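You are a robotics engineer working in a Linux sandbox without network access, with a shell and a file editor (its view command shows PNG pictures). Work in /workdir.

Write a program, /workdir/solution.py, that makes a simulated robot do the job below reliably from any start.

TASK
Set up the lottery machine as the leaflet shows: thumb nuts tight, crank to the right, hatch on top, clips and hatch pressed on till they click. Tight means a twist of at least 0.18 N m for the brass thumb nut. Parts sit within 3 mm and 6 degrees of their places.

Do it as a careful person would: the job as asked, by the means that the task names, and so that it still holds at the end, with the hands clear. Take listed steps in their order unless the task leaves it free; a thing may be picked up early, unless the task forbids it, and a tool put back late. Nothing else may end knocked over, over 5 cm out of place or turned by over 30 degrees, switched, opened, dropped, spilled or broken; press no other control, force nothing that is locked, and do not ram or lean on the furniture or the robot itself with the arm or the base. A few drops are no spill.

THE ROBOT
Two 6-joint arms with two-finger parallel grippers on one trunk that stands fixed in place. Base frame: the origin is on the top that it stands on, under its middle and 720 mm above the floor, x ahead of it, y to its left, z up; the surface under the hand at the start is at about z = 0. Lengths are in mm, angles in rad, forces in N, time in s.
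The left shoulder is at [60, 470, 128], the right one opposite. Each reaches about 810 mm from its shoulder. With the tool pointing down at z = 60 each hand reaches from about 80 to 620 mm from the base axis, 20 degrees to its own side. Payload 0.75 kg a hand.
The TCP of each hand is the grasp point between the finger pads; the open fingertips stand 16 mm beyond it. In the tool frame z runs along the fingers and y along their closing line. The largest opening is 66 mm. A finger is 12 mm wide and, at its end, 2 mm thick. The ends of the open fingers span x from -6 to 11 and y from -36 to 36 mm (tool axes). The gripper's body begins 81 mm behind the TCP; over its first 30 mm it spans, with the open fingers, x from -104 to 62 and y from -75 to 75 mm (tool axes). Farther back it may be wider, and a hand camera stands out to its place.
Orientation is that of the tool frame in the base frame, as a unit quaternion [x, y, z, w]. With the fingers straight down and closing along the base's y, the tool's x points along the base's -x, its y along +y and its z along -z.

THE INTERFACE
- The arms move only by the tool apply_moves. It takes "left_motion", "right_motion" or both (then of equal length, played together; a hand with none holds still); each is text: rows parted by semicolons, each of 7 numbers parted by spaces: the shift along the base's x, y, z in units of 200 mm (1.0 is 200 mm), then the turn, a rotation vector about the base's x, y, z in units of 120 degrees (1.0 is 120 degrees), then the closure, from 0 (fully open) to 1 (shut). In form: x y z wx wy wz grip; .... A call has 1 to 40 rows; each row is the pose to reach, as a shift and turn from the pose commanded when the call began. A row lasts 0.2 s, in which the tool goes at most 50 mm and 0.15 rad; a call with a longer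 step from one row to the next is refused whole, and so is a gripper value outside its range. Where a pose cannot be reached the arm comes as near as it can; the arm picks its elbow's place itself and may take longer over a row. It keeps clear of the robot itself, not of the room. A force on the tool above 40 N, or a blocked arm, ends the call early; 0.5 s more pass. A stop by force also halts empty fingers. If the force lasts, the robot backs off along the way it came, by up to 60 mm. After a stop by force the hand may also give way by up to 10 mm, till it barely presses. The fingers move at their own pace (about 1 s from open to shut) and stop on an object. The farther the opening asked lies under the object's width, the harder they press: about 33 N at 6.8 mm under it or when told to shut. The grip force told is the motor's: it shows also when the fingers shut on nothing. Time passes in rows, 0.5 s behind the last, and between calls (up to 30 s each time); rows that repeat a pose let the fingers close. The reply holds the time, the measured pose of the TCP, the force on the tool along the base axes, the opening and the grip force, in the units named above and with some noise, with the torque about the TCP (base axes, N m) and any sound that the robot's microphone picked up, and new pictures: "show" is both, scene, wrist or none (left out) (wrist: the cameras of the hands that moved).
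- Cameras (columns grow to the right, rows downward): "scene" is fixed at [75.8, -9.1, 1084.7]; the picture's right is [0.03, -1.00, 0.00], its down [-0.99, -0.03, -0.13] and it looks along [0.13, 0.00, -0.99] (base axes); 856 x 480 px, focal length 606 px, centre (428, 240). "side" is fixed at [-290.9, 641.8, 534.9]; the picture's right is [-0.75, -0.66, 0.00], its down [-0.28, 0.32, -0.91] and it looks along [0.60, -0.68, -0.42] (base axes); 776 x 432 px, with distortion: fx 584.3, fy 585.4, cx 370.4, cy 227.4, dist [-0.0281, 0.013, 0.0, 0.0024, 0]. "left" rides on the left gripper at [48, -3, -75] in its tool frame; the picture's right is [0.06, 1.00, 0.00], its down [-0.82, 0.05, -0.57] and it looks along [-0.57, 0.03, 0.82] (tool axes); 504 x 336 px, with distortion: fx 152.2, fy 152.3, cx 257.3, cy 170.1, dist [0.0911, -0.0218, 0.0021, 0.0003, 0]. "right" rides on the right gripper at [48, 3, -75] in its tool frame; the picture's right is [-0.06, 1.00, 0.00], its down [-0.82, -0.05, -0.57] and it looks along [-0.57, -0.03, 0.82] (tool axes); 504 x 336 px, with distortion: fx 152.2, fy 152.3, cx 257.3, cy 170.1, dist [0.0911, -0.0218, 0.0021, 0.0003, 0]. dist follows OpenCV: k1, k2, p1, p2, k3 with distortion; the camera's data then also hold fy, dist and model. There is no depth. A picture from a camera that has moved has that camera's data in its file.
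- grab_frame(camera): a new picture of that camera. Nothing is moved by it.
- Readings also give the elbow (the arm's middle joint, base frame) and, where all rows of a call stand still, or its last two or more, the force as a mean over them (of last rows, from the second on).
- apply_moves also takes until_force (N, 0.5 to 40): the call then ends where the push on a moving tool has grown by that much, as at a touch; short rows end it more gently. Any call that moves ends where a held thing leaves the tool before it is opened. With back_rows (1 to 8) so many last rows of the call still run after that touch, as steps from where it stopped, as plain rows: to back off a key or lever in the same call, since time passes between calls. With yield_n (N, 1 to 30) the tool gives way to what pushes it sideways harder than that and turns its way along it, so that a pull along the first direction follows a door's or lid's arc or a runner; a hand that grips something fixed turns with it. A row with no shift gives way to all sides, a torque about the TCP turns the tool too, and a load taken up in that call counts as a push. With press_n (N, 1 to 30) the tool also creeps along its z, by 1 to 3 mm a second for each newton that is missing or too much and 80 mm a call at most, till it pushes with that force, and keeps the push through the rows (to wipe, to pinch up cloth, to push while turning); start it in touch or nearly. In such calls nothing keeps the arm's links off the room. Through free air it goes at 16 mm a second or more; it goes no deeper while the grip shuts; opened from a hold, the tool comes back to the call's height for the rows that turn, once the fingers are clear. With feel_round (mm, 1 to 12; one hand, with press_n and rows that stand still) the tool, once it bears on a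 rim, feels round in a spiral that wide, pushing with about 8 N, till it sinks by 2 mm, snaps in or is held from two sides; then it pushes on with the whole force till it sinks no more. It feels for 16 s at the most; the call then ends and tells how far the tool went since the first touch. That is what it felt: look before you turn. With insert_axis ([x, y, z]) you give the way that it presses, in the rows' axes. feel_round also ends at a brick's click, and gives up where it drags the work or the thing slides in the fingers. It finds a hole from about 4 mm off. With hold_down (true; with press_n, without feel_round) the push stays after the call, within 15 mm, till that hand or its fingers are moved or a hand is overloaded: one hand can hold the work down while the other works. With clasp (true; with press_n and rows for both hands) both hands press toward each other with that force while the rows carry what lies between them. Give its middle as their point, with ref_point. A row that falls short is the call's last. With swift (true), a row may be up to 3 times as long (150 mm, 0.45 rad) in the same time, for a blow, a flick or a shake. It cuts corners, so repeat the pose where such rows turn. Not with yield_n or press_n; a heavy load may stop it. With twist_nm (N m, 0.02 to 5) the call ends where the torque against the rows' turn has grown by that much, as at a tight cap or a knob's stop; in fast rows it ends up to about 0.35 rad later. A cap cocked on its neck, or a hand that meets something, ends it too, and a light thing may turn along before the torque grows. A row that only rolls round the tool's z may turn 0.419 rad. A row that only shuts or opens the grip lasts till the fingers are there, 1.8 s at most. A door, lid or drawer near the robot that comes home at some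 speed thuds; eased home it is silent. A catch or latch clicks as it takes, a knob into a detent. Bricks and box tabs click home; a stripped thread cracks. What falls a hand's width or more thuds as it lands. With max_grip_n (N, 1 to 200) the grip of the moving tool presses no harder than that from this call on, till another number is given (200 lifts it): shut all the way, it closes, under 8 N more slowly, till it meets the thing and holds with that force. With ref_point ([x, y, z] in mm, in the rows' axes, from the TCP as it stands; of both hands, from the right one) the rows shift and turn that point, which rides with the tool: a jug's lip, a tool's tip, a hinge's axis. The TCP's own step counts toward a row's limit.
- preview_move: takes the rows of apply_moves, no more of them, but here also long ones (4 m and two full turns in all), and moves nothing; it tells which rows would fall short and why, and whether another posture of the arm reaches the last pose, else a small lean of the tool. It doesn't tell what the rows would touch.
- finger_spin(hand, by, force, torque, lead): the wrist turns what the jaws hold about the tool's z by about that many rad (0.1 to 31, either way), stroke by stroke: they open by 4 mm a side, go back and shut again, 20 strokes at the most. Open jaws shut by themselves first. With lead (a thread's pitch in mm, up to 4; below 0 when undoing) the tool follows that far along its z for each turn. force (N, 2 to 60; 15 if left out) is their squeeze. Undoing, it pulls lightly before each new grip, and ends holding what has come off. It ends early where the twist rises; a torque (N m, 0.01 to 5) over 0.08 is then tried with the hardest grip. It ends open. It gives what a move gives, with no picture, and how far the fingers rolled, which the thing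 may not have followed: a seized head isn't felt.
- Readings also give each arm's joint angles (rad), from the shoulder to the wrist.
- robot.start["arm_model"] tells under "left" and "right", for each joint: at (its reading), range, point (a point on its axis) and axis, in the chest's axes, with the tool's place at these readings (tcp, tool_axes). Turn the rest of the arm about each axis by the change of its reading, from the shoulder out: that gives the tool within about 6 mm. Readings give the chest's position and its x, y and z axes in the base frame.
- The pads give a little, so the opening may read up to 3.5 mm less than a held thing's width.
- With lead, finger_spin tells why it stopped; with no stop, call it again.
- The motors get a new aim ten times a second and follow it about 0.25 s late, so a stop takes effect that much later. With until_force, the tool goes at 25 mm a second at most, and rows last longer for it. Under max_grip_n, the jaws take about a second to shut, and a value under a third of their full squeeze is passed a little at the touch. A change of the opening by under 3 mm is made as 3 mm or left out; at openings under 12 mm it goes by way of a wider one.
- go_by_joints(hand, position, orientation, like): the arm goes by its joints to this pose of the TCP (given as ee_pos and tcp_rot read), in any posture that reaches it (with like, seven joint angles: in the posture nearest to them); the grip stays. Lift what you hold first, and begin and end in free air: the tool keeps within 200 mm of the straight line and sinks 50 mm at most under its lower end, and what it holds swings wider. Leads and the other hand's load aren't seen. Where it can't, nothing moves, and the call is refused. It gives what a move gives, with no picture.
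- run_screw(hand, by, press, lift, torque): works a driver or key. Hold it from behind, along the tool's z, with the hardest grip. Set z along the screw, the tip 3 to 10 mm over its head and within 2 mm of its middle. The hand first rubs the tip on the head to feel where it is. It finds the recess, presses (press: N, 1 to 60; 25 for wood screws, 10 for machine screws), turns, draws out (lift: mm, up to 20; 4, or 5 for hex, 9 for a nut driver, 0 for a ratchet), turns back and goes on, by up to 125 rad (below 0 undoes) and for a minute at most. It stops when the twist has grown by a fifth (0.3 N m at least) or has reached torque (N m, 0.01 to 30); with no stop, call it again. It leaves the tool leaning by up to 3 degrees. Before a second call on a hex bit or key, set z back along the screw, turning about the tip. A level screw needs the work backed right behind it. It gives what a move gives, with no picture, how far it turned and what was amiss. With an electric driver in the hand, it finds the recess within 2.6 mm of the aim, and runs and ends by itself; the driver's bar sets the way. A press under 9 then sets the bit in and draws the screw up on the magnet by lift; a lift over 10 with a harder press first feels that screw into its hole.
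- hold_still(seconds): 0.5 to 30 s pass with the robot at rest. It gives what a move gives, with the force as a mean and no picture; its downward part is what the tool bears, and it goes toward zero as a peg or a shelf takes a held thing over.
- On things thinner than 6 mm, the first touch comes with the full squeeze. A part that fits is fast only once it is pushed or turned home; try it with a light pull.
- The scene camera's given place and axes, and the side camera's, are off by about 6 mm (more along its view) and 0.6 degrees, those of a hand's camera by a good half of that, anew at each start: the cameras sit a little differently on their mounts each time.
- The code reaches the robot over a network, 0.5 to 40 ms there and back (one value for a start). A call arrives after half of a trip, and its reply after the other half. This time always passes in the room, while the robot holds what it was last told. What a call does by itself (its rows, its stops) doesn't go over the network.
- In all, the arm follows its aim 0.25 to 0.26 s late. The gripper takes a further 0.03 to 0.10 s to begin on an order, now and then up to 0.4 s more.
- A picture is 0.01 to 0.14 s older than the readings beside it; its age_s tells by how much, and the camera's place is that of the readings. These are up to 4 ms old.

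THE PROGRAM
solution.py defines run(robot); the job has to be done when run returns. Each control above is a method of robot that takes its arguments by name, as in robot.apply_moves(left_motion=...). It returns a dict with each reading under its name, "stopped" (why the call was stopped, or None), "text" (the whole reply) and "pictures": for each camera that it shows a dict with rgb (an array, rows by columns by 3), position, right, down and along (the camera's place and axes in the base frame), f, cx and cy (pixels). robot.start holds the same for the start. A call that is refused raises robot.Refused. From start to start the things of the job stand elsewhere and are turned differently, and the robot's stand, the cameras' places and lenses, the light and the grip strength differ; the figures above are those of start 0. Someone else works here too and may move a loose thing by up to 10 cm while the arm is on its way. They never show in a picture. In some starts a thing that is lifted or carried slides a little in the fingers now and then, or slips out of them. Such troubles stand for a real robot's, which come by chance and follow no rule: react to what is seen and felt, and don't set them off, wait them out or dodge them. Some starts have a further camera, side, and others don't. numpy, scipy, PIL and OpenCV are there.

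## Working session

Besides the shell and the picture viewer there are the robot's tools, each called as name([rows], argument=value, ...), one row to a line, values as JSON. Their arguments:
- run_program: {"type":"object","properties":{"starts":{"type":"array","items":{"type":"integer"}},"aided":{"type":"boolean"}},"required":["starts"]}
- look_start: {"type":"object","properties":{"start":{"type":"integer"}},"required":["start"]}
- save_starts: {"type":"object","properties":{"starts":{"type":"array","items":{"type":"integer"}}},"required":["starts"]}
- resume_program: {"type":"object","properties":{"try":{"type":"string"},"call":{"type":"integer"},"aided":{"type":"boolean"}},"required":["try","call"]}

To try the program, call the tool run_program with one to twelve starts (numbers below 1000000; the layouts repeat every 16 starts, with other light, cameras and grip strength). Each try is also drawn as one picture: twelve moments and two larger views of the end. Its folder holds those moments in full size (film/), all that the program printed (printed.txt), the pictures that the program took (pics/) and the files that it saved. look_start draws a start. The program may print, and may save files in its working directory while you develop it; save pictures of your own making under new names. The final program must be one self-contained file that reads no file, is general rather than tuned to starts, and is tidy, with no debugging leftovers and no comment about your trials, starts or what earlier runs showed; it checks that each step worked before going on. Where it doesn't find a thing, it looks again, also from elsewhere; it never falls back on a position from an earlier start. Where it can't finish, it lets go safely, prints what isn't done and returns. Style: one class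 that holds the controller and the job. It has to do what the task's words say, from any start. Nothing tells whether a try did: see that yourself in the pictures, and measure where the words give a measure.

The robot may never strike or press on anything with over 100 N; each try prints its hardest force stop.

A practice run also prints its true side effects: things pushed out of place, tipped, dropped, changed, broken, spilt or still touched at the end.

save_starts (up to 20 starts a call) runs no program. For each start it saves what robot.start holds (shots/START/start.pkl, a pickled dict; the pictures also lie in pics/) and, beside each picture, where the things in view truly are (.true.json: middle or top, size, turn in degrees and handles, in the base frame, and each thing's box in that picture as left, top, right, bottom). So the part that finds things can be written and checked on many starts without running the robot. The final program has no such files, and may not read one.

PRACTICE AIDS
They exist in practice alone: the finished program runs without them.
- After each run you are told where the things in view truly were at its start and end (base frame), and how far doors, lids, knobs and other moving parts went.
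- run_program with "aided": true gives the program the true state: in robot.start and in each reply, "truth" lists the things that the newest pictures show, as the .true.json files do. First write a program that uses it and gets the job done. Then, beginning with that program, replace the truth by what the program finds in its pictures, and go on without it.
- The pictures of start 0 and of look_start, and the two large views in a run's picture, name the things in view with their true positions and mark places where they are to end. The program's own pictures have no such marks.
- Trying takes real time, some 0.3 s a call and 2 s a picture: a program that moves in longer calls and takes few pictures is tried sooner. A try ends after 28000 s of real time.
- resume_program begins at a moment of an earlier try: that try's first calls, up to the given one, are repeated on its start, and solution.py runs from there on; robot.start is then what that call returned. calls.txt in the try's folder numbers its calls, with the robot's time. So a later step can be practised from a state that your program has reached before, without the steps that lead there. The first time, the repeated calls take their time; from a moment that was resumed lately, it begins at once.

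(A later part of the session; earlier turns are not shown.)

```bash
cd /workdir; cat src/f_motion.py src/h_plan.py
```

```text
class Job:
    """Controls both arms and sets up the machine."""

    def __init__(self, robot):
        self.robot, self.reply = robot, robot.start
        self.rng = np.random.default_rng(1)
        self.things = [new_thing(name) for name in KIT]
        self.plinth, self.drum = (self.things[KIT.index(name)] for name in ('plinth', 'drum'))
        self.spots, self.tried, self.clicked = [], [], False
        self.arms = [self.new_arm('left', 470), self.new_arm('right', -470)]

    # ------------------------------------------------------------ moving
    def new_arm(self, name, y):
        """The true joints are the read ones plus zero, and turn about base; shoulder is the base as read."""
        U, _, V = np.linalg.svd(CAMERAS[name][:3, :3])
        arm = SimpleNamespace(name=name, side=np.sign(y), shoulder=np.array([60., y, 128]), zero=np.zeros(6),
                              mount=pose(CAMERAS[name][:3, 3], U @ V), width=OPEN, slack=SLACK.copy(),
                              doubt=np.diag(np.r_[np.zeros(6), .4 * SLACK] ** 2), held=None, hold=None, span=0.)
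        v = new_view(self.robot.start['pictures'][name])
        arm.base, arm.lens = arm.shoulder.copy(), SimpleNamespace(size=v.size, f=v.f, c=v.c, dist=v.dist)
        self.guess_command(arm)
        return arm

    def partner(self, arm):
        return self.arms[arm is self.arms[0]]

    def read(self, arm, what):
        return np.array(self.reply[f'{arm.name}_{what}'], float)

    def read_pose(self, arm):
        return pose(self.read(arm, 'ee_pos'), Rotation.from_quat(self.read(arm, 'tcp_rot')).as_matrix())

    def joints(self, arm):
        T = self.read_pose(arm)
        while (q := solve(arm.shoulder, T)) is None:
            T[:3, 3] -= unit(T[:3, 3] - HAND * T[:3, 2] - arm.shoulder)
        return q + arm.zero

    def tool(self, arm, q=None):
        return chain(arm.base, self.joints(arm) if q is None else q)[-1]

    def reach(self, arm, T, spare=0.):
        """The true joint angles for this pose of the tool, or None."""
        q = solve(arm.base, T)
        if q is not None and (q - arm.zero > LOWEST + spare).all() and (q - arm.zero < HIGHEST - spare).all():
            return q

    def send(self, arm, commands, **options):
        """Plays commanded joint angles as rows, cut to the allowed size. Tells whether all of them were played."""
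        poses = [arm.command]
        for q in commands:
            A, B = poses[-1], chain(arm.shoulder, q - arm.zero)[-1]
            n = int(max(norm((B - A)[:3, 3]) / 48, norm(rotvec(B @ inv(A))) / .145)) + 1
            poses += [between(A, B, (k + 1) / n) for k in range(n)]
        poses = poses[1:] or poses
        while poses:
            rows = []
            while len(rows) < min(40, len(poses)) and norm(rotvec(poses[len(rows)] @ inv(arm.command))) < 2.8:
                rows.append((poses[len(rows)], arm.width))
            if not self.play(arm, rows, **options):
                return False
            poses = poses[len(rows):]
        return True

    def row(self, arm, T, width=OPEN):
        return np.r_[(T - arm.command)[:3, 3] / 200, rotvec(T @ inv(arm.command)) / np.radians(120), 1 - width / OPEN]

    def play(self, arm, rows, **options):
        """One call, whose rows are pairs of a commanded pose and an opening."""
        text = as_text([self.row(arm, *row) for row in rows])
        self.reply = self.robot.apply_moves(**{f'{arm.name}_motion': text}, **options)
        arm.command, arm.width = rows[-1]
        self.clicked |= 'snap' in self.reply['text']
        if self.reply['stopped'] or 'out of reach' in self.reply['text']:
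            self.guess_command(arm)
            return False
        return True

    def glide(self, arm, path, free=True, **options):
        """Moves through true joint angles, a row each, leading each joint by what its friction takes."""
        start = self.joints(arm)
        ways = np.clip(np.diff([start] + list(path), axis=0) * LEVER / .25, -1, 1)
        far = norm((path[-1] - start) * LEVER)
        self.doubt_command(arm, .2 + .003 * far, .03 + .0005 * far)
        sags = [sag(q) for q in path]
        commands = [q - low + (arm.slack + .28 * np.abs(low)) * way for q, low, way in zip(path, sags, ways)]
        done = self.send(arm, commands + commands[-1:] + [path[-1] - sags[-1]], **options)
        if done and free:
            self.learn(arm, path[-1], ways[-1])
        return done

    def learn(self, arm, q, way):
        """A Kalman step: what a move in free air fell short by tells the true command and the joints' friction."""
        T = self.tool(arm, q)
        J = jacobian(arm.base, q, T[:3, 3])
        to_joints = np.linalg.inv(np.r_[J[:3], T[:3, :3].T @ J[3:]])
        moved = np.abs(way) > .9
        H = np.c_[-to_joints, np.diag(way)][moved]
        noise = (.5 * to_joints[:, :3] @ to_joints[:, :3].T + 4e-6 * np.eye(6))[moved][:, moved]
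        gain = arm.doubt @ H.T @ np.linalg.inv(H @ arm.doubt @ H.T + noise)
        x = gain @ np.clip(q - self.joints(arm), -.04, .04)[moved]
        arm.doubt -= gain @ H @ arm.doubt
        arm.command = pose(x[:3]) @ arm.command @ screw(np.r_[0, 0, 0, x[3:6]])
        arm.slack = np.clip(arm.slack + x[6:], 0, 2.5 * SLACK)

    def doubt_command(self, arm, mm, degrees):
        arm.doubt[:6, :6] += np.diag(spread(*[mm] * 3, *[degrees] * 3) ** 2)

    def guess_command(self, arm):
        q = self.joints(arm)
        arm.command = chain(arm.shoulder, q - sag(q) - arm.zero)[-1]
        self.doubt_command(arm, 5, 1)

    def straight(self, arm, goal, pace=12., **options):
        """Moves the tool straight to a pose, at pace mm a row."""
        start = self.tool(arm)
        n = int(max(norm((goal - start)[:3, 3]), 200 * norm(rotvec(goal @ inv(start)))) / pace) + 1
        path = [solve(arm.base, between(start, goal, (k + 1) / n)) for k in range(n)]
        return all(q is not None for q in path) and self.glide(arm, path, **options)

    def miss(self, arm, goal, points):
        """How far points that ride with the tool are from where the goal would put them."""
        return norm(put(self.tool(arm), points) - put(goal, points)).max()

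    def settle(self, arm, goal, points=(PAD,), within=.6, tries=4):
        for _ in range(tries):
            if self.miss(arm, goal, points) < within:
                return True
            self.straight(arm, goal)
        return self.miss(arm, goal, points) < within

    def set_fingers(self, arm, width, **options):
        arm.width = float(np.clip(width, 0, OPEN))
        self.send(arm, [], **options)
        return self.read(arm, 'grip_width')

    # ------------------------------------------------------------ keeping clear
    def obstacles(self, *but):
        return [(t.shape, t.T) for t in self.things
                if t.T is not None and not any(t is other for other in but + tuple(arm.held for arm in self.arms))]

    def links(self, arm, q, width):
        frames = chain(arm.base, q)
        return [(hand_shape(round(float(width))), frames[6]), (LIMB, frames[3])]

    def surroundings(self, arm, *but):
        other = self.partner(arm)
        return self.obstacles(*but) + FIXTURES + self.links(other, self.joints(other), OPEN)

    def room(self, movers, others, limit, floor=BOARD):
        """The least room that the movers have to the floor and the others, or the limit where that is less."""
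        for shape, T in movers:
            limit = min(limit, lowest(shape, T) - floor)
            for other in others:
                limit = gap_between(shape, T, *other, limit)
        return limit

    def movers(self, arm, q):
        links = self.links(arm, q, arm.span if arm.held else arm.width)
        return links + ([(arm.held.shape, links[0][1] @ arm.hold)] if arm.held else [])

    def way_out(self, arm, q, others, margin, spare=.02):
        """The shortest straight way from a tight spot into free air, in steps of 10 mm; only q where there is none."""
        T, room = self.tool(arm, q), self.room(self.movers(arm, q), others, margin)
        axes = (HERE if self.plinth.T is None else self.plinth.T)[:3, :3]
        directions = [(0, 0, 1), -T[:3, 2]] + [unit(axes @ (*d, up)) for up in (2, 1, .2) for d in ngon(1, 8)]
        ways = [(np.array(d), [q], room) for d in directions]
        while room < margin and ways and len(ways[0][1]) < 15:
            d, way, before = ways.pop(0)
            step = self.reach(arm, pose(10 * len(way) * d) @ T, spare)
            now = -np.inf if step is None else self.room(self.movers(arm, step), others, margin)
            if now >= margin:
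                return way + [step]
            if now > min(before, 12) - 1:
                ways.append((d, way + [step], max(before, now)))
        return [q]

    def route(self, arm, start, goal, others, margin):
        """Corners of a free way in joint space, found by growing a tree from each end."""
        ends = [(q, min(margin, self.room(self.movers(arm, q), others, margin) - 1.5)) for q in (start, goal)]

        def free(q):
            need = min([margin] + [room + .12 * max(0, norm((q - end) * LEVER) - 6) for end, room in ends])
            return self.room(self.movers(arm, q), others, need) >= need

        def clear(a, b):
            steps = np.linspace(a, b, int(norm((b - a) * LEVER) / 18) + 3)[1:]
            return all(free(steps[k]) for k in np.argsort([f'{k:08b}'[::-1] for k in range(len(steps))]))

        trees = [[[start]], [[goal]]]
        way = [start, goal] if clear(start, goal) else None
        for k in range(600):
            if way:
                break
            mine, theirs = trees[k % 2], trees[1 - k % 2]
            branch = mine[self.rng.integers(len(mine))]
            q = branch[-1] + self.rng.normal(size=6) * self.rng.uniform(10, 70) / LEVER
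            q[1] -= self.rng.uniform(0, .3)
            q = np.clip(q, LOWEST + .05 + arm.zero, HIGHEST - .05 + arm.zero)
            if clear(branch[-1], q):
                mine.append(branch + [q])
                for other in sorted(theirs, key=lambda b: self.tool(arm, b[-1])[2, 3])[-2:] + theirs[:1]:
                    if not way and clear(q, other[-1]):
                        way = (mine[-1] + other[::-1])[::1 - 2 * (k % 2)]
        k = 0
        while way and k < len(way) - 2:
            if clear(way[k], way[k + 2]):
                del way[k + 1]
            else:
                k += 1
        return way

    def travel(self, arm, goal, margin=22., pace=36.):
        """Goes to true joint angles round whatever is in the way, easing off at each corner."""
        others = self.surroundings(arm)
        for margin in (margin, margin / 2):
            path, approach = (self.way_out(arm, q, others, margin * .7) for q in (self.joints(arm), goal))
            way = self.route(arm, path[-1], approach[-1], others, margin)
            if way:
                break
        else:
            return False
        for a, b in zip(way, way[1:]):
            length = max(norm((b - a) * LEVER), 300 * norm(b[3:] - a[3:]))
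            n = int(length / pace) + 3
            speed = np.minimum(np.minimum(np.arange(1, n + 1), np.arange(n, 0, -1)) / 2.5, 1)
            path += list(a + np.outer(np.cumsum(speed) / speed.sum(), b - a))
        return self.glide(arm, path[1:] + approach[-2::-1])

    def park(self, arm):
        goal = self.reach(arm, shift(330, arm.side * 560, 300) @ DOWN)
        return norm((goal - self.joints(arm)) * LEVER) < 40 or self.travel(arm, goal)

    # ------------------------------------------------------------ choosing a grip
    def strain(self, arm, q):
        """Grows as a posture nears the ends of the joints or the stretched arm."""
        _, _, elbow, roll, pitch, spin = q - arm.zero
        return float((np.maximum(0, [.9 - elbow, abs(roll) - 1.3, .8 - pitch, pitch - 1.9, abs(spin) - 2.6]) ** 2).sum() * 8)

    def stance(self, arm, part, T, grip, width, rise, turns=None):
        """The best way for the arm to have the part in this grip at T (or a pose that looks alike), or None.

        The hand has to come and go along its fingers, and to rise with the part. A plan leaves some slack for
        how the part will sit in the hand, and more room to the loose things, whose places are less sure."""
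        options, (least, spare) = [], (-2, .01) if arm.held is part else (1.5, .04)
        for alike in turns or KINDS[part.kind].alike:
            tool = T @ alike @ grip
            if tool[2, 2] < -.25:
                stops = [tool, tool @ shift(z=-20), tool @ shift(z=-BACK), shift(z=rise / 2) @ tool, shift(z=rise) @ tool]
                joints = [self.reach(arm, stop, spare) for stop in stops]
                if all(q is not None for q in joints):
                    cost = max(self.strain(arm, q) for q in joints) + .02 * abs(joints[0][5])
                    cost += 2.5 * sum(norm((T - tool)[:3, 3]) < 70 and norm(rotvec(inv(T) @ tool)) < .25 for T in self.tried)
                    options.append((cost, alike, tool, joints))
        best, others, floor = None, self.obstacles(part) + FIXTURES, np.clip(lowest(part.shape, T), 0, BOARD)
        loose = self.obstacles(part, self.plinth, *(thing for thing in self.things if thing.place is not None))
        for cost, alike, tool, joints in sorted(options, key=lambda o: o[0]):
            if best and cost > best.cost:
                break
            room, links = 9., [self.links(arm, q, min(OPEN, width + 12)) for q in joints]
            for movers in links:
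                room = self.room(movers, others, room, floor - 1) if room > least else room
            if room > least:
                apart = self.room(links[0] + links[1] + links[2], loose, 16, -np.inf)
                aloof = self.room([(hand_shape(OPEN, False), shift(z=50) @ tool)], FIXTURES, 35)
                cost += ((9 - room) / 4) ** 2 + ((16 - apart) / 4) ** 2 + ((35 - aloof) / 8) ** 2
                if not best or cost < best.cost:
                    best = SimpleNamespace(arm=arm, grip=grip, width=width, turn=alike, tool=tool, cost=cost)
        return best

    def allowed(self, stance):
        """Near its own base the robot is asked whether it would go there."""
        arm = stance.arm
        if norm((stance.tool[:3, 3] - arm.base)[:2]) > 300:
            return True
        inward = pose(4 * unit((arm.base - stance.tool[:3, 3]) * (1, 1, 0)))
        stops = [self.reach(arm, inward @ stance.tool @ shift(z=-back)) for back in (BACK, 0)]
        if any(q is None for q in stops):
            return False
        poses = [chain(arm.shoulder, q - sag(q) - arm.zero)[-1] for q in stops]
        rows = [self.row(arm, T) for T in [shift(z=120) @ poses[0]] + poses]
        return 'body' not in self.robot.preview_move(**{f'{arm.name}_motion': as_text(rows)})['text']

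    def blur(self, stance, part, place, host):
        """How uncertain (mm) a picture from just above the place leaves the held part's foot against its host."""
        arm, rise = stance.arm, shift(z=KINDS[part.kind].lift + 3)
        v = SimpleNamespace(**vars(arm.lens), T=rise @ stance.tool @ arm.mount)
        hand, load = (hand_shape(round(stance.width), False), rise @ stance.tool), rise @ stance.tool @ inv(stance.grip)
        key, total = put(place, KINDS[part.kind].key), 0.
        pad = rise @ stance.tool @ shift(*PAD)
        for shape, T, others, pivot, sigma in ((part.shape, load, [hand], pad, IN_HAND),
                                               (host.shape, host.T, [hand, (part.shape, load)], host.T, STANDING)):
            lines = visible_edges(v, shape, T, others)
            J = slopes(v, lines, pivot) * np.sqrt(lines.weight)[:, None]
            doubt = np.linalg.inv(J.T @ J + np.diag(sigma ** -2.))
            across = inv(pivot)[:3, :2].T
            A = np.c_[across, np.cross(put(inv(pivot), key), across)]
            total += np.trace(A @ doubt @ A.T)
        return np.sqrt(total)

    def placing(self, arm, part, place, grip, width):
        """A nut has to go on with the fingers down and the hand's flat side to the upright."""
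        if part.kind != 'nut':
            return self.stance(arm, part, place, grip, width, KINDS[part.kind].lift + 12)
        way = turn('z', -yaw_of(grip @ DOWN))
        if norm(rotvec(inv(way @ grip) @ self.nut_stance(HERE, 0))) < .12 and len(self.swing(arm, place)) > 28:
            return self.stance(arm, part, place, grip, width, 24, [way])

    def placings(self, part, place, spare=False):
        """The stances in which either arm can set the part in its place, with their costs.

        A clip hides its seat unless the camera looks in from outside the machine."""
        found, host = [], self.drum if part.kind == 'hatch' else self.plinth
        for arm in self.arms:
            for grip, width in grips(part.kind, spare):
                stance = self.placing(arm, part, place, grip, width)
                if stance:
                    lean, blur = 180 - tilt_of(stance.tool), self.blur(stance, part, place, host)
                    stance.cost += (lean / 35) ** 2 + (blur / .6) ** 2
                    stance.cost += 8 * (not self.has_way(part, stance, KINDS[part.kind].lift + 12))
                    stance.cost += 15 * (part.kind == 'clip' and (inv(place) @ stance.tool @ arm.mount)[0, 3] < 50)
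                    found.append(stance)
        return sorted(found, key=lambda s: s.cost)

    def picking(self, part, stance, T=None):
        return self.stance(stance.arm, part, part.T if T is None else T, stance.grip, stance.width, 30)

    def has_way(self, part, stance, rise):
        """Whether the part can be carried between free air and so far above this stance."""
        arm = SimpleNamespace(**{**vars(stance.arm), 'held': part, 'hold': inv(stance.grip), 'span': stance.width})
        others = self.obstacles(part) + FIXTURES
        way = self.way_out(arm, self.reach(arm, shift(z=rise) @ stance.tool), others, 15, .08)
        return self.room(self.movers(arm, way[-1]), others, 15) >= 15

    def direct(self, part, placings, T=None, limit=14.):
        """The cheapest of the placings whose grip can also be taken where the part is, or None."""
        pairs = [(s.cost + pick.cost, s, pick) for s in placings if (pick := self.picking(part, s, T))]
        for cost, stance, pick in sorted(pairs, key=lambda p: p[0]):
            if cost < limit and self.allowed(pick) and self.allowed(stance):
                return stance

    def landings(self, part, rest):
        """Free poses in which the part can be set down to rest so: where the largest parts have stood, or the sign's holder."""
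        if part.kind == 'sign' and tilt_of(rest) < 1:
            return [thing.T for thing in self.things if thing.kind == 'holder'][-1:]
        others = self.obstacles(part) + FIXTURES
        centred = shift(*-put(rest, part.shape.centroid)[:2]) @ rest
        yaws = range(0, 360 // len(KINDS[part.kind].alike) if tilt_of(rest) < 1 else 360, 20)
        poses = [flat(*spot, yaw) @ centred for _, spot in sorted(self.spots)[-5:] for yaw in yaws]
        return (T for T in self.rng.permutation(poses) if self.room([(part.shape, T)], others, 10, -20) >= 10)

    def stopover(self, part, holds, rest, placings=None, choice=5):
        """A good stance, in one of these holds, to set the part down in such a rest; from there one of the placings has to work."""
        found = []
        for T in self.landings(part, rest):
            for hold in holds:
                stance = self.picking(part, hold, T)
                if stance and self.allowed(stance):
                    if placings is None or self.direct(part, placings[:14], T):
                        stance.cost += hold.cost + ((180 - tilt_of(stance.tool)) / 45) ** 2 + 8 * (not self.has_way(part, stance, 30))
                        found.append(stance)
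                    break
            if sum(s.cost < 5 for s in found) == choice or len(found) == 3 * choice:
                break
        return min(found, key=lambda s: s.cost, default=None)

    def holds_on(self, part, spare):
        """The stances in which either arm can take the part as it lies, the easiest first."""
        found = [self.stance(arm, part, part.T, grip, width, 30) for arm in self.arms for grip, width in grips(part.kind, spare)]
        for stance in filter(None, found):
            stance.cost += ((180 - tilt_of(stance.tool)) / 45) ** 2
        return [s for s in sorted(filter(None, found), key=lambda s: s.cost)[:60] if self.allowed(s)]

    def steady_rests(self, part):
        rests = [rest for rest in KINDS[part.kind].rests if tilt_of(rest) < 1 or steady(part.shape, rest)]
        return sorted(rests, key=lambda rest: tilt_of(rest) + put(rest, part.shape.centroid)[2] / 10)

    def plan(self, parts, place):
        """The part to take next and the stance to bring it to, and whether that is its place or a stopover."""
        placings = self.placings(parts[0], place)
        for part in parts:
            if stance := self.direct(part, placings):
                return part, stance, True
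        for spare in (False, True):
            for part in parts:
                holds, rests = self.holds_on(part, spare), self.steady_rests(part)
                if stance := self.stopover(part, holds, rests[0], placings):
                    return part, stance, False
        placings = self.placings(part, place, True)
        if stance := self.direct(part, placings, limit=np.inf):
            return part, stance, True
        ways = [(rest, None if tilt_of(rest) < tilt_of(part.T) - 30 else placings) for rest in rests]
        for way in ways + [(rest, None, 1) for rest in rests]:
            if stance := self.stopover(part, holds, *way):
                return part, stance, False
        need(False, f'there is no way to bring the {part.kind} to its place')
```

```bash
cd /workdir; cat src/g_sight.py src/z_dev.py dev/x4.py
```

```text
    # ------------------------------------------------------------ looking with the hands
    def look(self, arm):
        """A picture of the hand's camera, placed by the arm's calibration."""
        self.send(arm, [], show='wrist')
        v = new_view(self.reply['pictures'][arm.name])
        v.q, v.width = self.joints(arm), float(self.read(arm, 'grip_width'))
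        self.place_camera(arm, v)
        return v

    def place_camera(self, arm, v):
        v.tool = self.tool(arm, v.q)
        v.T = v.tool @ arm.mount
        v.robot = [(hand_shape(round(v.width), False), v.tool)]
        v.load = [(arm.held.shape, v.tool @ arm.hold)] if arm.held else []

    def overview(self):
        v = new_view(self.robot.grab_frame(camera='scene')['pictures']['scene'])
        v.robot, v.from_afar = FIXTURES[1:], True
        for arm in self.arms:
            q = self.joints(arm)
            v.robot += self.movers(arm, q) + [(UPPER_ARM, chain(arm.base, q)[1])]
        return v

    def in_front(self, v, thing, T):
        """What may hide the thing in this view, were it at T."""
        eye, end = v.T[:3, 3], put(T, thing.shape.middle)
        line = np.linspace(eye, end, 50)
        return [(s, B) for s, B in v.robot + v.load + self.obstacles(thing)
                if norm(line - put(B, s.middle)).min() < s.radius + thing.shape.radius]

    def find_mount(self, arm, views):
        """Where the camera sits on the hand, from the fingers' outlines in some of its pictures."""
        v = new_view(self.reply['pictures'][arm.name])
        v.tone, v.T = np.mean([view.tone for view in views], 0), arm.mount
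        fits = [fit(v, finger_outline(OPEN), HERE, [], v.T, spread(3, 3, 5, .25, .25, .25), self.rng) for _ in range(3)]
        best = max(fits, key=lambda f: f.score)
        if best.score > .4:
            arm.mount = inv(best.T) @ arm.mount
        return best.score > .4

    def viewpoints(self, arm, count):
        """Well spread postures from which the hand's camera sees the plinth."""
        others, found = self.surroundings(arm), []
        middle = put(self.plinth.T, (0, 0, TOP))
        azimuth = np.degrees(np.arctan2(*(middle - arm.base)[1::-1]))
        for _ in range(3000):
            lean, tilt, spin, ahead, far = self.rng.uniform((-80, 0, -130, 10, 110), (80, 45, 130, 70, 170))
            T = pose(middle) @ turn('z', azimuth + lean) @ turn('y', -tilt) @ turn('z', spin - lean) @ DOWN
            q = self.reach(arm, T @ shift(-ahead, 0, -far), .15)
            if q is not None and self.room(self.links(arm, q, OPEN), others, 45) >= 45:
                found.append(q)
            if len(found) == 60:
                break
        found, chosen = np.array(found), [int(np.argmin([abs(q[3]) + abs(q[5]) for q in found]))]
        while len(chosen) < count:
            gaps = norm((found[:, None] - found[chosen]) * (3, 2, 1.5, 2, 1.5, .8))
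            chosen.append(int(gaps.min(1).argmax()))
        return sorted(found[chosen], key=lambda q: q[5] * arm.side)

    def fit_plinth(self, arm, v, sigma, tries):
        """Keeps with the view the best fit of the plinth in it, as the plinth's pose in the camera's frame."""
        self.place_camera(arm, v)
        others = self.in_front(v, self.plinth, self.plinth.T)
        for rng in [self.rng] * tries or [None]:
            f = fit(v, self.plinth.shape, self.plinth.T, others, v.T, sigma, rng)
            f = fit(v, self.plinth.shape, f.T, others, f.T, spread(9, 9, 9, 3, 3, 3), reaches=(1.5, 1.5))
            if f.score > v.score:
                v.score, v.plinth = f.score, inv(v.T) @ f.T
                v.weights = np.linalg.cholesky(np.linalg.inv(np.linalg.inv(f.H + np.eye(6) * 1e-3) * .25 +
                                                             np.diag(spread(.2, .2, .2, .06, .06, .06) ** 2))).T

    def solve_arm(self, arm, views, mount):
        """Fits the joints' zeros, the base and the mount to the views. Gives each view's misfit."""
        sigma = np.r_[np.radians([3, 1, 1, 3, 2, 2]), 20, 20, 2, spread(.4, .4, .4, .25, .25, .25)]
        read = [v.q - arm.zero for v in views]

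        def misfits(x):
            zero, base, change = np.split(x * sigma, [6, 9])
            return np.array([v.weights @ unscrew(inv(chain(arm.shoulder + base, q + zero)[-1] @ mount @ screw(change)
                                                     @ v.plinth) @ self.plinth.T) for v, q in zip(views, read)])

        def cost(x):
            r = misfits(x)
            return np.r_[(r / (1 + (r ** 2).sum(1, keepdims=True) / 30) ** .4).ravel(), x]

        x = least_squares(lambda x: np.r_[misfits(x).ravel() / 5, x], np.zeros(15), loss='soft_l1', max_nfev=20).x
        x = least_squares(cost, x, max_nfev=30).x
        arm.zero, base, change = np.split(x * sigma, [6, 9])
        arm.base, arm.mount = arm.shoulder + base, mount @ screw(change)
        for v, q in zip(views, read):
            v.q = q + arm.zero
        return norm(misfits(x))

    def calibrate(self, arm):
        """Learns how the arm truly stands to its readings, from views of the plinth."""
        views, mount = [], None
        for count in (7, 4, 4):
            for q in self.viewpoints(arm, count):
                if self.travel(arm, q, 40):
                    views.append(self.look(arm))
                    views[-1].score = -1
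            if mount is None and self.find_mount(arm, views):
                mount = arm.mount
            if mount is None:
                continue
            for sigma, tries in ((spread(9, 9, 7, 3, 3, 3), 2), (spread(3, 3, 3, 1, 1, 1), 1), (spread(2, 2, 2, .5, .5, .5), 0)):
                for v in views:
                    self.fit_plinth(arm, v, sigma, tries)
                    v.distances = None
                misfits = self.solve_arm(arm, views, mount)
            if sum(m < 6 and v.score > .25 for m, v in zip(misfits, views)) >= 6:
                return True
        return False

    def best_fit(self, v, thing, T, others, pivot, sigma, good):
        """A plain fit, or where that is not good, the best of some searches."""
        best = fit(v, thing.shape, T, others, pivot, sigma)
        for widen in (1, 1.5, 2.5):
            if best.score < good:
                f = fit(v, thing.shape, T, others, pivot, sigma * np.where(sigma > spread(2, 2, 2, .9, .9, .9), widen, 1), self.rng)
                best = f if f.score > best.score + .02 else best
        return best

    def see_machine(self, v):
        """Corrects the pose of the plinth, and with it of all that is set on it."""
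        level = flat(*self.plinth.T[:2, 3], 0, yaw_of(self.plinth.T))
        f = self.best_fit(v, self.plinth, level, self.in_front(v, self.plinth, level), level, STANDING, .45)
        if f.count > 30 and f.score > .3:
            self.move_machine(f.T)
        return f

    def move_machine(self, T):
        for thing in self.things:
            if thing.place is not None:
                thing.T = T @ inv(self.plinth.T) @ thing.T
        self.plinth.T = T

    def see_held(self, arm, v):
        """Corrects where the held part sits in the hand. The more it has slid, the more clearly that has to show."""
        shape, pad, T, v.load = arm.held.shape, v.tool @ shift(*PAD), v.tool @ arm.hold, []
        others = self.in_front(v, arm.held, T)
        best = still = fit(v, shape, T, others, pad, IN_HAND / 5)
        for sigma, tries, gain, good in ((IN_HAND, 0, .02, 1), (1.5 * IN_HAND, 3, .06, .5), (SLID, 4, .12, .4)):
            for rng in ([self.rng] * tries or [None]) if best.score < good else ():
                f = fit(v, shape, T, others, pad, sigma, rng)
                if f.score > max(best.score, still.score + gain):
                    if not tries or match(v, tints(v), shape, f.T)[0] > match(v, tints(v), shape, best.T)[0] - .05:
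                        best = f
        if best.score > .25:
            arm.hold = inv(v.tool) @ best.T
        v.load = [(shape, v.tool @ arm.hold)]
        return best

    def see_part(self, v, part, sigma):
        """Corrects the pose of a part on the machine. Tells whether it was seen."""
        pivot = part.T @ shift(*KINDS[part.kind].key)
        f = self.best_fit(v, part, part.T, self.in_front(v, part, part.T), pivot, sigma, .55)
        if f.score > .3:
            part.T = f.T
        return f.score > .3

    def in_slots(self):
        """The drum's pose as far as it is turned, with its axle where it has to lie."""
        axle = self.plinth.T @ self.drum.place @ shift(z=70)
        T = inv(axle) @ self.drum.T
        return axle @ turn('x', np.degrees(np.arctan2(T[2, 1], T[2, 2]))) @ shift(z=-70)

    def see_drum(self, v):
        """Corrects how far the drum has turned in its slots. Tells whether it was seen there."""
        self.drum.T = self.in_slots()
        return self.see_part(v, self.drum, spread(1.5, 1.2, .5, 8, .3, .4))

    def see_seat(self, v, name):
        f = self.see_machine(v)
        need(self.see_drum(v) if name == 'hatch' else f.score > .3 and f.count > 30, 'the machine is not where it was')

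    # ------------------------------------------------------------ finding the things
    def on_plinth(self, point):
        return self.plinth.T is not None and (np.abs(put(inv(self.plinth.T), point)[:2]) < (120, 95)).all()

    def dish_way_up(self, v, T, others, before):
        """T or its twin: the dish's hollow shows light and shade, its bottom is plain. In doubt it is as it was before."""
        eye, twin = v.T[:3, 3], KINDS['dish'].twin
        facing = max((T, T @ twin), key=lambda B: put(inv(B), eye)[2])
        grid = np.array([(x, y, 22) for x in np.linspace(-37, 37, 30) for y in np.linspace(-20, 20, 17)])
        shows = in_sight(v, put(inv(v.T) @ facing, grid))
        for shape, B in others:
            shows &= ~hides(shape, put(inv(B) @ facing, grid), put(inv(B), eye))
        if v.from_afar or shows.mean() < .4 or unit(put(inv(facing), eye) - (0, 0, 22))[2] < .25:
            return max((T, T @ twin), key=lambda B: B[:3, 2] @ before[:3, 2])
        shade = np.log(sample(v.tone, project(v, put(inv(v.T) @ facing, grid[shows])))[:, 1] + 5)
        uneven = shade - grid[shows] @ np.linalg.lstsq(grid[shows], shade, rcond=None)[0]
        return facing if np.percentile(np.abs(uneven), 75) > .17 else facing @ twin

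    def refine(self, v, maps, thing, T, loose):
        """Fits a thing that lies about at T, level on the table, a board or the plinth, or else leaning."""
        shape, eye, middle = thing.shape, v.T[:3, 3], put(T, thing.shape.centroid)
        up = max((put(A, rest[2, :3]) for rest in KINDS[thing.kind].rests for A in KINDS[thing.kind].alike), key=T[2, :3].dot)
        level = pose(middle) @ screw(np.r_[0, 0, 0, rotation_onto(T[:3, :3] @ up, (0, 0, 1))]) @ pose(-middle) @ T
        part, others, fits = bool(KINDS[thing.kind].grips), self.in_front(v, thing, T), []
        for floor in (shape.low[2],) if not part else (TOP, TOP + 8) if self.on_plinth(middle) else (BOARD, 0):
            along = pose((eye - middle) * (floor - lowest(shape, level)) / (eye - middle)[2])
            fits.append(fit(v, shape, along @ level, others, along @ pose(middle), spread(loose, loose, .7, .3, .3, 6), self.rng))
        best = max(fits, key=lambda f: f.score)
        for start in (best.T, T) if part and best.score < .7 else ():
            f = fit(v, shape, start, others, pose(put(start, shape.centroid)), spread(3, 3, 3, 9, 9, 4), self.rng)
            leans = tilt_of(f.T @ inv(level)) > 220 / shape.radius
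            best = f if leans and f.score > max(best.score, max(f.score for f in fits) + .07) else best
        ways = [fit(v, shape, best.T @ A, others, best.T, STANDING / 10, reaches=(1.5,)) for A in (HERE, KINDS[thing.kind].twin)]
        turns = len(KINDS[thing.kind].alike)
        if (turns == 1 or thing.tumbled and thing.kind == 'clip') and np.diff([(f.score - .3) * f.count for f in ways]) > 3.5:
            best = ways[1]
        if thing.kind == 'dish':
            best.T = self.dish_way_up(v, best.T, others, HERE if thing.T is None else thing.T)
        if turns > 2 and tilt_of(best.T) < 45:
            best.T = best.T @ turn('z', -yaw_of(best.T))
        best.cover = match(v, maps, shape, best.T)[0]
        best.quality = min(best.score, .8) * min(best.cover + .1, .8) * (best.count > 12)
        return best

    def find(self, v, maps, thing, near, within):
        """Searches a view for a thing; gives its best fit, or None."""
        kind = KINDS[thing.kind]
        model = SimpleNamespace(shape=thing.shape, alike=kind.alike)
        pixels, best = blobs(v, maps, thing.shape, near, within, 16), None
        for rests in (kind.rests[:1], kind.rests[1:]):
            tried, candidates = [], guesses(v, maps, model, rests, pixels)
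            for score, T in candidates:
                if score < max(.2, .7 * candidates[0][0]) or len(tried) > 6 or tried and best.quality > .5:
                    break
                if not any(self.alike(thing, T, other, 8, 20) for other in tried):
                    tried.append(T)
                    f = self.refine(v, maps, thing, T, 2 + thing.shape.radius / 25)
                    f.quality -= .06 * (tilt_of(f.T) > 23 and not thing.tumbled)
                    best = f if not best or f.quality > best.quality else best
            if best and best.quality > (.55 if thing.tumbled else SURE):
                break
        return best

    def alike(self, thing, A, B, mm, degrees):
        """Whether the thing looks about the same at these two poses."""
        turns = KINDS[thing.kind].alike
        angle = tilt_of(inv(A) @ B) if len(turns) > 2 else np.degrees(min(norm(rotvec(inv(A) @ B @ t)) for t in turns))
        return angle < degrees and norm(put(A - B, thing.shape.centroid)) < mm

    def spot(self, v, thing, within=150, least=FOUND, slack=0):
        """Looks for a thing where it was, then round about, and notes a change of over slack mm. Gives the fit's quality."""
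        maps, known = unexplained(v, self.obstacles(thing)), thing.T is not None
        best = self.refine(v, maps, thing, thing.T, 5) if known else None
        if not best or best.quality < (.55 if thing.tumbled else SURE):
            f = self.find(v, maps, thing, *((put(thing.T, thing.shape.centroid), within) if known else ((250, 0), 700)))
            best = f if f and f.quality > (max(least, best.quality + .05) if best else FOUND) else best
        if not best or best.quality < STILL_THERE:
            return 0.
        if not (known and any(self.alike(thing, thing.T, best.T @ A, slack, slack) for A in (HERE, KINDS[thing.kind].twin))):
            if thing is self.plinth:
                self.move_machine(flat(*best.T[:2, 3], 0, yaw_of(best.T)))
            else:
                thing.T = best.T
        return best.quality

    def review(self):
        """Looks from above for whatever is missing or has been moved. Gives the things that were seen."""
        v, seen = self.overview(), []
        for thing in list(self.things):
            if thing.place is None and thing.kind in KIT and not any(thing is arm.held for arm in self.arms):
                hidden = thing.T is not None and np.mean([hides(s, put(inv(T) @ thing.T, thing.shape.skin), put(inv(T), v.T[:3, 3]))
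                                                          for s, T in v.robot], 1).sum() > .25
                if not hidden and self.spot(v, thing, 300 if thing.tumbled else 150, .38, 10):
                    seen.append(thing)
        return seen

    def look_around(self, things):
        """Searches for things with the hands' cameras, from above where they were and then all over the table."""
        best = {id(thing): 0. for thing in things}
        for x, y in [thing.T[:2, 3] for thing in things if thing.T is not None] + LOOKOUTS:
            arm = self.arms[int(y < 0)]
            wanted = [thing for thing in things if best[id(thing)] < SURE]
            if not wanted:
                break
            self.park(self.partner(arm))
            azimuth = np.degrees(np.arctan2(y - arm.base[1], x - arm.base[0]))
            postures = [self.reach(arm, flat(x, y, z, azimuth) @ shift(-back) @ DOWN, .05) for z in (220, 290) for back in (0, 60)]
            q = next((q for q in postures if q is not None and self.room(self.movers(arm, q), self.surroundings(arm), 30) >= 30), None)
            if q is not None and self.travel(arm, q, 30):
                v = self.look(arm)
                for thing in wanted:
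                    best[id(thing)] = max(best[id(thing)], self.spot(v, thing, 700, max(FOUND, best[id(thing)])))
        for thing in things:
            if not best[id(thing)] and KINDS[thing.kind].grips:
                thing.T = None
        for arm in self.arms:
            self.park(arm)


# ================================================================ development only
import pickle, time, os, sys
from PIL import Image, ImageDraw
np.set_printoptions(precision=2, suppress=True, linewidth=200)
_log = None
def print(*a):
    global _log
    _log = _log or open('log.txt', 'w')
    _log.write(' '.join('%.2f' % x if isinstance(x, float) else str(x) for x in a) + '\n'); _log.flush()
TRUE_KIND = {'lottery plinth': 'plinth', 'drum upright': 'upright', 'red lottery drum': 'drum', 'green ball dish': 'dish', 'prize sign': 'sign', 'brass thumb nut': 'nut', 'black axle clip': 'clip', 'gold drum hatch': 'hatch', 'brass hand bell': 'bell', 'large lottery parts board': 'large_board', 'small lottery parts board': 'small_board', 'lottery machine leaflet': 'leaflet'}
def true_things(things):
    if isinstance(things, dict): things = things['things']
    out = []
    for t in things:
        k = TRUE_KIND.get(t['name'])
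        if k not in KINDS: continue
        T = flat(*t['centre'][:2], max(0, t['centre'][2] - t['size'][2] / 2) if t['tilt'] else t['foot_top_z'][0], t['yaw'])
        if k == 'small_board': T[2, 3] = 0
        if k == 'drum': T = T @ shift(-21)
        out.append(SimpleNamespace(kind=k, shape=KINDS[k].shape, T=T, place=None, tumbled=False, tilt=t['tilt']))
    return out
def six(T): return np.r_[T[:3, 3], np.degrees(rotvec(T))]
def overlay(v, shapes, others=(), scale=2, box=None, label=''):
    im = Image.fromarray(v.rgb); box = box or (0, 0, im.width, im.height)
    im = im.crop(box).resize((int((box[2] - box[0]) * scale), int((box[3] - box[1]) * scale)), Image.BICUBIC)
    d = ImageDraw.Draw(im)
    for k, (s, T) in enumerate(shapes):
        for (u, w) in (visible_edges(v, s, T, [o for o in list(others) + list(shapes) if o[1] is not T]).uv + .5 - box[:2]) * scale:
            d.rectangle([u - .5, w - .5, u + .5, w + .5], fill=[(0, 255, 255), (255, 0, 255), (0, 255, 0)][k % 3])
    im = im.rotate(180) if v.size[0] == 504 else im
    ImageDraw.Draw(im).text((3, 3), label, fill=(255, 255, 0))
    return im
class Counter:
    def __init__(s, robot, n=0): s.robot, s.n, s.start, s.Refused = robot, n, robot.start, robot.Refused
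    def __getattr__(s, name):
        f = getattr(s.robot, name)
        def call(**kw):
            r = f(**kw); s.n += 1
            if r.get('stopped') and 'feel_round' not in kw: print('   call', s.n, 'stopped:', r['stopped'][:90])
            extra = [f'{k}: {r[k]}' for k in r if not k.startswith(('left_', 'right_', 'chest')) and 'allow a turn' not in k and 'stops so far' not in k and not k.startswith(('stopped in', 'every row', 'the right tool went', 'the left tool went')) and k not in ('stopped', 'text', 'time_s', 'pictures', 'truth')]
            if extra and name != 'grab_frame': print('   call', s.n, extra)
            if 'truth' in r and r.get('pictures'): s.truth = r['truth']
            return r
        return call
class Base(Job):
    def __init__(s, robot):
        c = Counter(robot)
        if not {'left', 'right'} <= set(c.start.get('pictures', {})):
            c.start = dict(c.start, pictures=pickle.load(open('/workdir/shots/0/start.pkl', 'rb'))['pictures'])
        super().__init__(c); s.reply = robot.start; s.pics = 0
    def bind(s):
        s.plinth, s.drum = ([t for t in s.things if t.kind == k][0] for k in ('plinth', 'drum'))
    def seed(s):
        s.things = true_things(s.robot.start['truth']); s.bind()
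    def save(s, tag):
        def strip(t): return SimpleNamespace(**{**vars(t), 'shape': None if t.shape is KINDS[t.kind].shape else t.shape, 'place': None if t.place is None else [k for k, (_, r) in enumerate(STEPS) if r is t.place][0]})
        arms = [SimpleNamespace(**{**vars(a), 'held': [i for i, t in enumerate(s.things) if t is a.held]}) for a in s.arms]
        pickle.dump(dict(things=[strip(t) for t in s.things], arms=arms, n=s.robot.n, spots=s.spots, rng=s.rng, done=getattr(s, 'done', 0)), open(f'state_{s.robot.n}.pkl', 'wb'))
        print(f'== {tag} at call {s.robot.n}, t={s.reply["time_s"]}, cpu={time.process_time():.0f}')
    def load(s, path):
        d = pickle.load(open(path, 'rb')); s.things, s.arms, s.robot.n, s.spots, s.rng, s.done = d['things'], d['arms'], d['n'], d['spots'], d['rng'], d['done']
        for t in s.things: t.shape = t.shape or KINDS[t.kind].shape; t.place = None if t.place is None else STEPS[t.place][1]
        for a in s.arms: a.held = s.things[a.held[0]] if a.held else None
        s.bind()
    def look(s, arm):
        v = super().look(arm); v.n = s.robot.n
        return v
    def draw(s, v, shapes, tag='', **kw):
        overlay(v, shapes, v.robot, label=f'{v.n} {tag}', **kw).save(f'o_{v.n:04d}_{tag}.png')
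def note(s, name, f):
    print('   see', name, 'score %.2f n %.0f' % (f.score, f.count), 'change', (f.change * [1, 1, 1, 57, 57, 57]).round(1))
class Dev(Base):
    done = 0; skip = 0; last = 99
    def look(s, arm):
        v = super().look(arm); s.v = v
        pickle.dump(dict(picture=s.reply['pictures'][arm.name], T=v.T, tool=v.tool, width=v.width, truth=s.reply.get('truth'), held=arm.held and (arm.held.kind, arm.hold), things=[(t.kind, t.T) for t in s.things]), open(f'v_{v.n:04d}.pkl', 'wb'))
        return v
    def overview(s):
        v = super().overview(); v.n = s.robot.n
        return v
    def true(s, *names):
        return [(t['name'][-7:], t['centre'], t['yaw'], t['tilt']) for t in getattr(s.robot.__dict__.get('truth', None), 'copy', list)() if any(n in t['name'] for n in names)]
    def best_fit(s, v, thing, T, *a):
        f = super().best_fit(v, thing, T, *a); note(s, '%d %s%s' % (v.n, thing.kind, '*' * any(thing is a.held for a in s.arms)), f)
        return f
    def spot(s, v, thing, *a):
        before = thing.T; q = super().spot(v, thing, *a)
        if v.size[0] == 504 or thing.T is not before or not q:
            print('   spot', v.n, thing.kind, 'q %.2f' % q, '' if thing.T is None else six(thing.T).round() if before is None else 'by %s' % np.r_[put(thing.T - before, thing.shape.centroid), six(thing.T @ inv(before))[3:]].round(1))
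        return q
    def calibrate(s, arm):
        r = super().calibrate(arm); print('calibrated', arm.name, r, np.degrees(arm.zero).round(1), (arm.base - arm.shoulder).round(1)); return r
    def plan(s, parts, place):
        t = time.process_time(); part, p, final = super().plan(parts, place)
        print('  plan', part.kind, six(part.T).round(), p.arm.name, 'lean %.0f cost %.1f' % (180 - tilt_of(p.tool), p.cost), 'final' if final else 'STOPOVER %s' % six(p.tool @ inv(p.grip)).round(), '%.1fs' % (time.process_time() - t)); return part, p, final
    def height(s, arm, place):
        h = super().height(arm, place); T = inv(place) @ s.tool(arm) @ arm.hold; key = KINDS[arm.held.kind].key
        if s.robot.n != s.__dict__.setdefault('hn', 0): s.hn = s.robot.n; print('   down', s.robot.n, (put(T, key) - key).round(1), 'F', s.read(arm, 'contact_force'), 'w', s.read(arm, 'grip_width'))
        return h
    def press_home(s, arm, rel, *a):
        s.forces = []; r = super().press_home(arm, rel, *a); print('  pressed', r, 'Fz', s.forces); s.height(arm, s.place(arm.held.kind, rel)); return r
    forces = []
    def play(s, arm, rows, **o):
        r = super().play(arm, rows, **o); s.forces = s.forces[-14:] + [round(s.read(arm, 'contact_force')[2])]
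        if 'feel_round' in o: print('  FELT', s.robot.n, s.reply['stopped'] and s.reply['stopped'][28:80])
        return r
    def sits(s, arm, part):
        r = super().sits(arm, part); D = inv(s.place(part.kind, part.place)) @ part.T; D = min((D @ A for A in KINDS[part.kind].alike), key=lambda D: norm(rotvec(D)))
        print('  SITS' if r else '  SITS NOT', part.kind, six(D).round(1), s.true('drum', part.kind))
        s.draw(s.v, [(s.plinth.shape, s.plinth.T), (part.shape, part.T)], part.kind); return r
    def see_drum(s, v):
        r = super().see_drum(v); print('   drum tilt %.1f' % six(inv(s.plinth.T) @ s.drum.T)[3], (put(inv(s.plinth.T) @ s.drum.T, (0, 0, 146)) - (0, 40, 210)).round(1), s.true('red')); return r
    def centre_on(s, arm, nut, angle):
        up, goal = super().centre_on(arm, nut, angle); s.goal = goal
        print('  nut', s.robot.n, 'up %.1f' % up, 'miss %.1f' % s.miss(arm, goal, [PAD]), [t[1:3] for t in s.true('nut') if norm(np.array(t[1][:2]) - goal[:2, 3]) < 50]); return up, goal
    def roll(s, arm, *rows):
        t = super().roll(arm, *rows)
        print('     roll', s.robot.n, rows[0][0], 'twist %.2f' % t, (put(s.tool(arm), PAD) - put(getattr(s, 'goal', HERE), PAD)).round(1), 'w', s.read(arm, 'grip_width'), s.read(arm, 'finger_force')); return t
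    def tighten(s, arm, nut, running):
        r = super().tighten(arm, nut, running); print('  TIGHT' if r else '  not tight', 'running %.2f' % running); return r
    def recover(s, name, *a):
        print('  RECOVER', name, s.robot.n); super().recover(name, *a); print('  recovered', s.robot.n, s.true(name))
    def persist(s, name, work):
        s.skip += 1
        if s.skip <= s.done or s.skip > s.last: return True
        r = super().persist(name, work); s.done += 1; s.save(name + (' done' if r else ' FAILED')); return r
    def report(s):
        truth = s.robot.grab_frame(camera='scene').get('truth')
        if not truth: return
        P = [flat(*t['centre'][:2], 0, t['yaw']) for t in truth if 'plinth' in t['name']][0]
        print('END', ' '.join('%s%s y%d t%d' % (t['name'].split()[-1], put(inv(P), t['centre']).round().astype(int), wrap(t['yaw'] - yaw_of(P)), t['tilt']) for t in truth if not any(w in t['name'] for w in ('plinth', 'board', 'leaflet'))))
```

```bash
cd /workdir; grep -l "pop" runs/*/log.txt 2>/dev/null | head; grep -h "pop" runs/*/log.txt | head; cat dev/inj.py dev/r3.py; cat tmp/ed1.py; cat dev/sm; awk 'length > 130' src/[a-y]_*.py | wc -l; awk '{ if (length > m) m = length } END { print m }' src/[a-y]_*.py
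```

```text
runs/030_start48/log.txt
   call 783 ['heard: pop, pop, thud']
class Dropper(Dev):
    """Lets go of some parts in mid carry, to exercise the recovery."""
    due = ()
    def pick_drops(s, n, seed=None):
        s.dice = np.random.default_rng(int(abs(s.robot.start['left_ee_pos'][0]) * 1000) if seed is None else seed)
        s.due = list(s.dice.choice(['upright', 'nut', 'dish', 'drum', 'clip', 'hatch', 'sign', 'bell'], n, replace=False))
        print('DUE', s.due)
    def glide(s, arm, path, free=True, **o):
        if arm.held and arm.held.kind in s.due and arm.held.place is None and len(path) > 3 and free and s.dice.random() < .45:
            s.due.remove(arm.held.kind)
            super().glide(arm, path[:s.dice.integers(2, len(path))], free, **o)
            print('  DROP', arm.held.kind, s.robot.n, six(s.tool(arm) @ arm.hold).round())
            s.set_fingers(arm, min(OPEN, arm.span + 7)); s.set_fingers(arm, 0)
            return False
        return super().glide(arm, path, free, **o)
def run(robot):
    s = Dropper(robot); s.pick_drops(3); s.run(); s.report()
import re
def sub(path, old, new, count=1):
    s=open(path).read()
    assert s.count(old)>=1, (path, old)
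    assert count!=1 or s.count(old)==1, (path, old, s.count(old))
    open(path,'w').write(s.replace(old,new))
#!/bin/bash
# sm NNN : summary of a batch
for r in /workdir/runs/$1_*; do echo "## ${r##*_} steps $(grep -c '^==.*done' $r/log.txt) $(grep '^==' $r/log.txt | tail -1 | sed -E 's/.* at //') felt $(grep -c FELT $r/log.txt) via $(grep -c STOPOVER $r/log.txt) $(grep -h Error $r/printed.txt | tail -1)"
grep -E 'DROP|^[a-z]+: |^Not done|stopped|thud|pop|crack|SITS NOT|pressed False' $r/log.txt | cut -c1-100 | sed -E 's/ the / /g; s/Fz.*//; s/\[\(.*//' | uniq -c | sed -E 's/ +/ /g' | head -${2:-8} | tr '\n' '|'; echo; done
6
135
```

```bash
cd /workdir; grep -n -B14 -A8 "pop, pop" runs/030_start48/log.txt | cut -c1-200; awk 'length > 128 {print FILENAME": "FNR": "length}' src/[a-y]_*.py
```

```text
111-  after 28 [-0.3  0.6 -0.1 -1.8  0.3 -0.2] ([329.0, -83.0, 134.0], -95.0, 2) ([291.0, -60.0, 23.0], -95.0)
112-   see 772 plinth score 0.73 n 205 change [ 0.3 -0.2 -0.3  0.  -0.  -0. ]
113-   see 772 drum score 0.54 n 248 change [ 0.4  0.1 -0.5 -0.2  0.   0.1]
114-   drum tilt -1.9 [('ry drum', [329.0, -83.0, 134.0], -95.0, 2)]
115-  after 60 [ 0.1  0.6 -0.6 -1.9  0.4 -0. ] ([329.0, -83.0, 134.0], -95.0, 2) ([291.0, -60.0, 23.0], -95.0)
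116-VARIANT 3 0 -1
117-   see 774 drum score 0.38 n 298 change [ 1.1 -0.2 -1.3 -0.3  0.1  0.2]
118-   drum tilt -2.2 [('ry drum', [329.0, -83.0, 134.0], -95.0, 2)]
119-   see 780 drum* score 0.38 n 296 change [-0.2  0.6  1.1 -0.1  0.9 -1. ]
120-   see 780 plinth score 0.60 n 177 change [-0.4  0.3 -0.5 -0.  -0.   0.1]
121-  held at [ 1.2 -0.5 -2.8 -3.1  0.5  1. ]
122-   see 782 drum* score 0.35 n 296 change [-0.  -0.1  0.3 -0.3  1.3 -0.5]
123-   see 782 plinth score 0.58 n 173 change [-0.   0.1 -0.4  0.   0.   0. ]
124-  held at [ 1.9 -0.8 -2.1 -2.2 -1.   0.4]
125:   call 783 ['heard: pop, pop, thud']
126-   see 784 drum* score 0.34 n 289 change [-1.9  0.7 -1.6  1.  -0.9 -0.4]
127-   see 784 plinth score 0.57 n 153 change [ 0.3  0.3 -0.5 -0.  -0.  -0.2]
128-  held at [ 2.  -0.8  3.6 -0.6 -4.7  0.7]
129-   see 787 plinth score 0.61 n 230 change [-0.   0.1 -0.4 -0.1  0.2  0. ]
130-   see 787 drum score 0.26 n 362 change [  3.9  -0.5   0.5 -12.5   0.1  -0.1]
131-   drum tilt -0.6 [('ry drum', [330.0, -84.0, 134.0], -95.0, 15)]
src/c_vision.py: 271: 130
src/g_sight.py: 107: 129
src/g_sight.py: 121: 132
src/g_sight.py: 204: 130
src/g_sight.py: 210: 129
src/g_sight.py: 268: 132
src/g_sight.py: 284: 131
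src/g_sight.py: 285: 135
src/h_plan.py: 121: 132
src/h_plan.py: 128: 134
src/h_plan.py: 137: 129
src/i_steps.py: 55: 130
```

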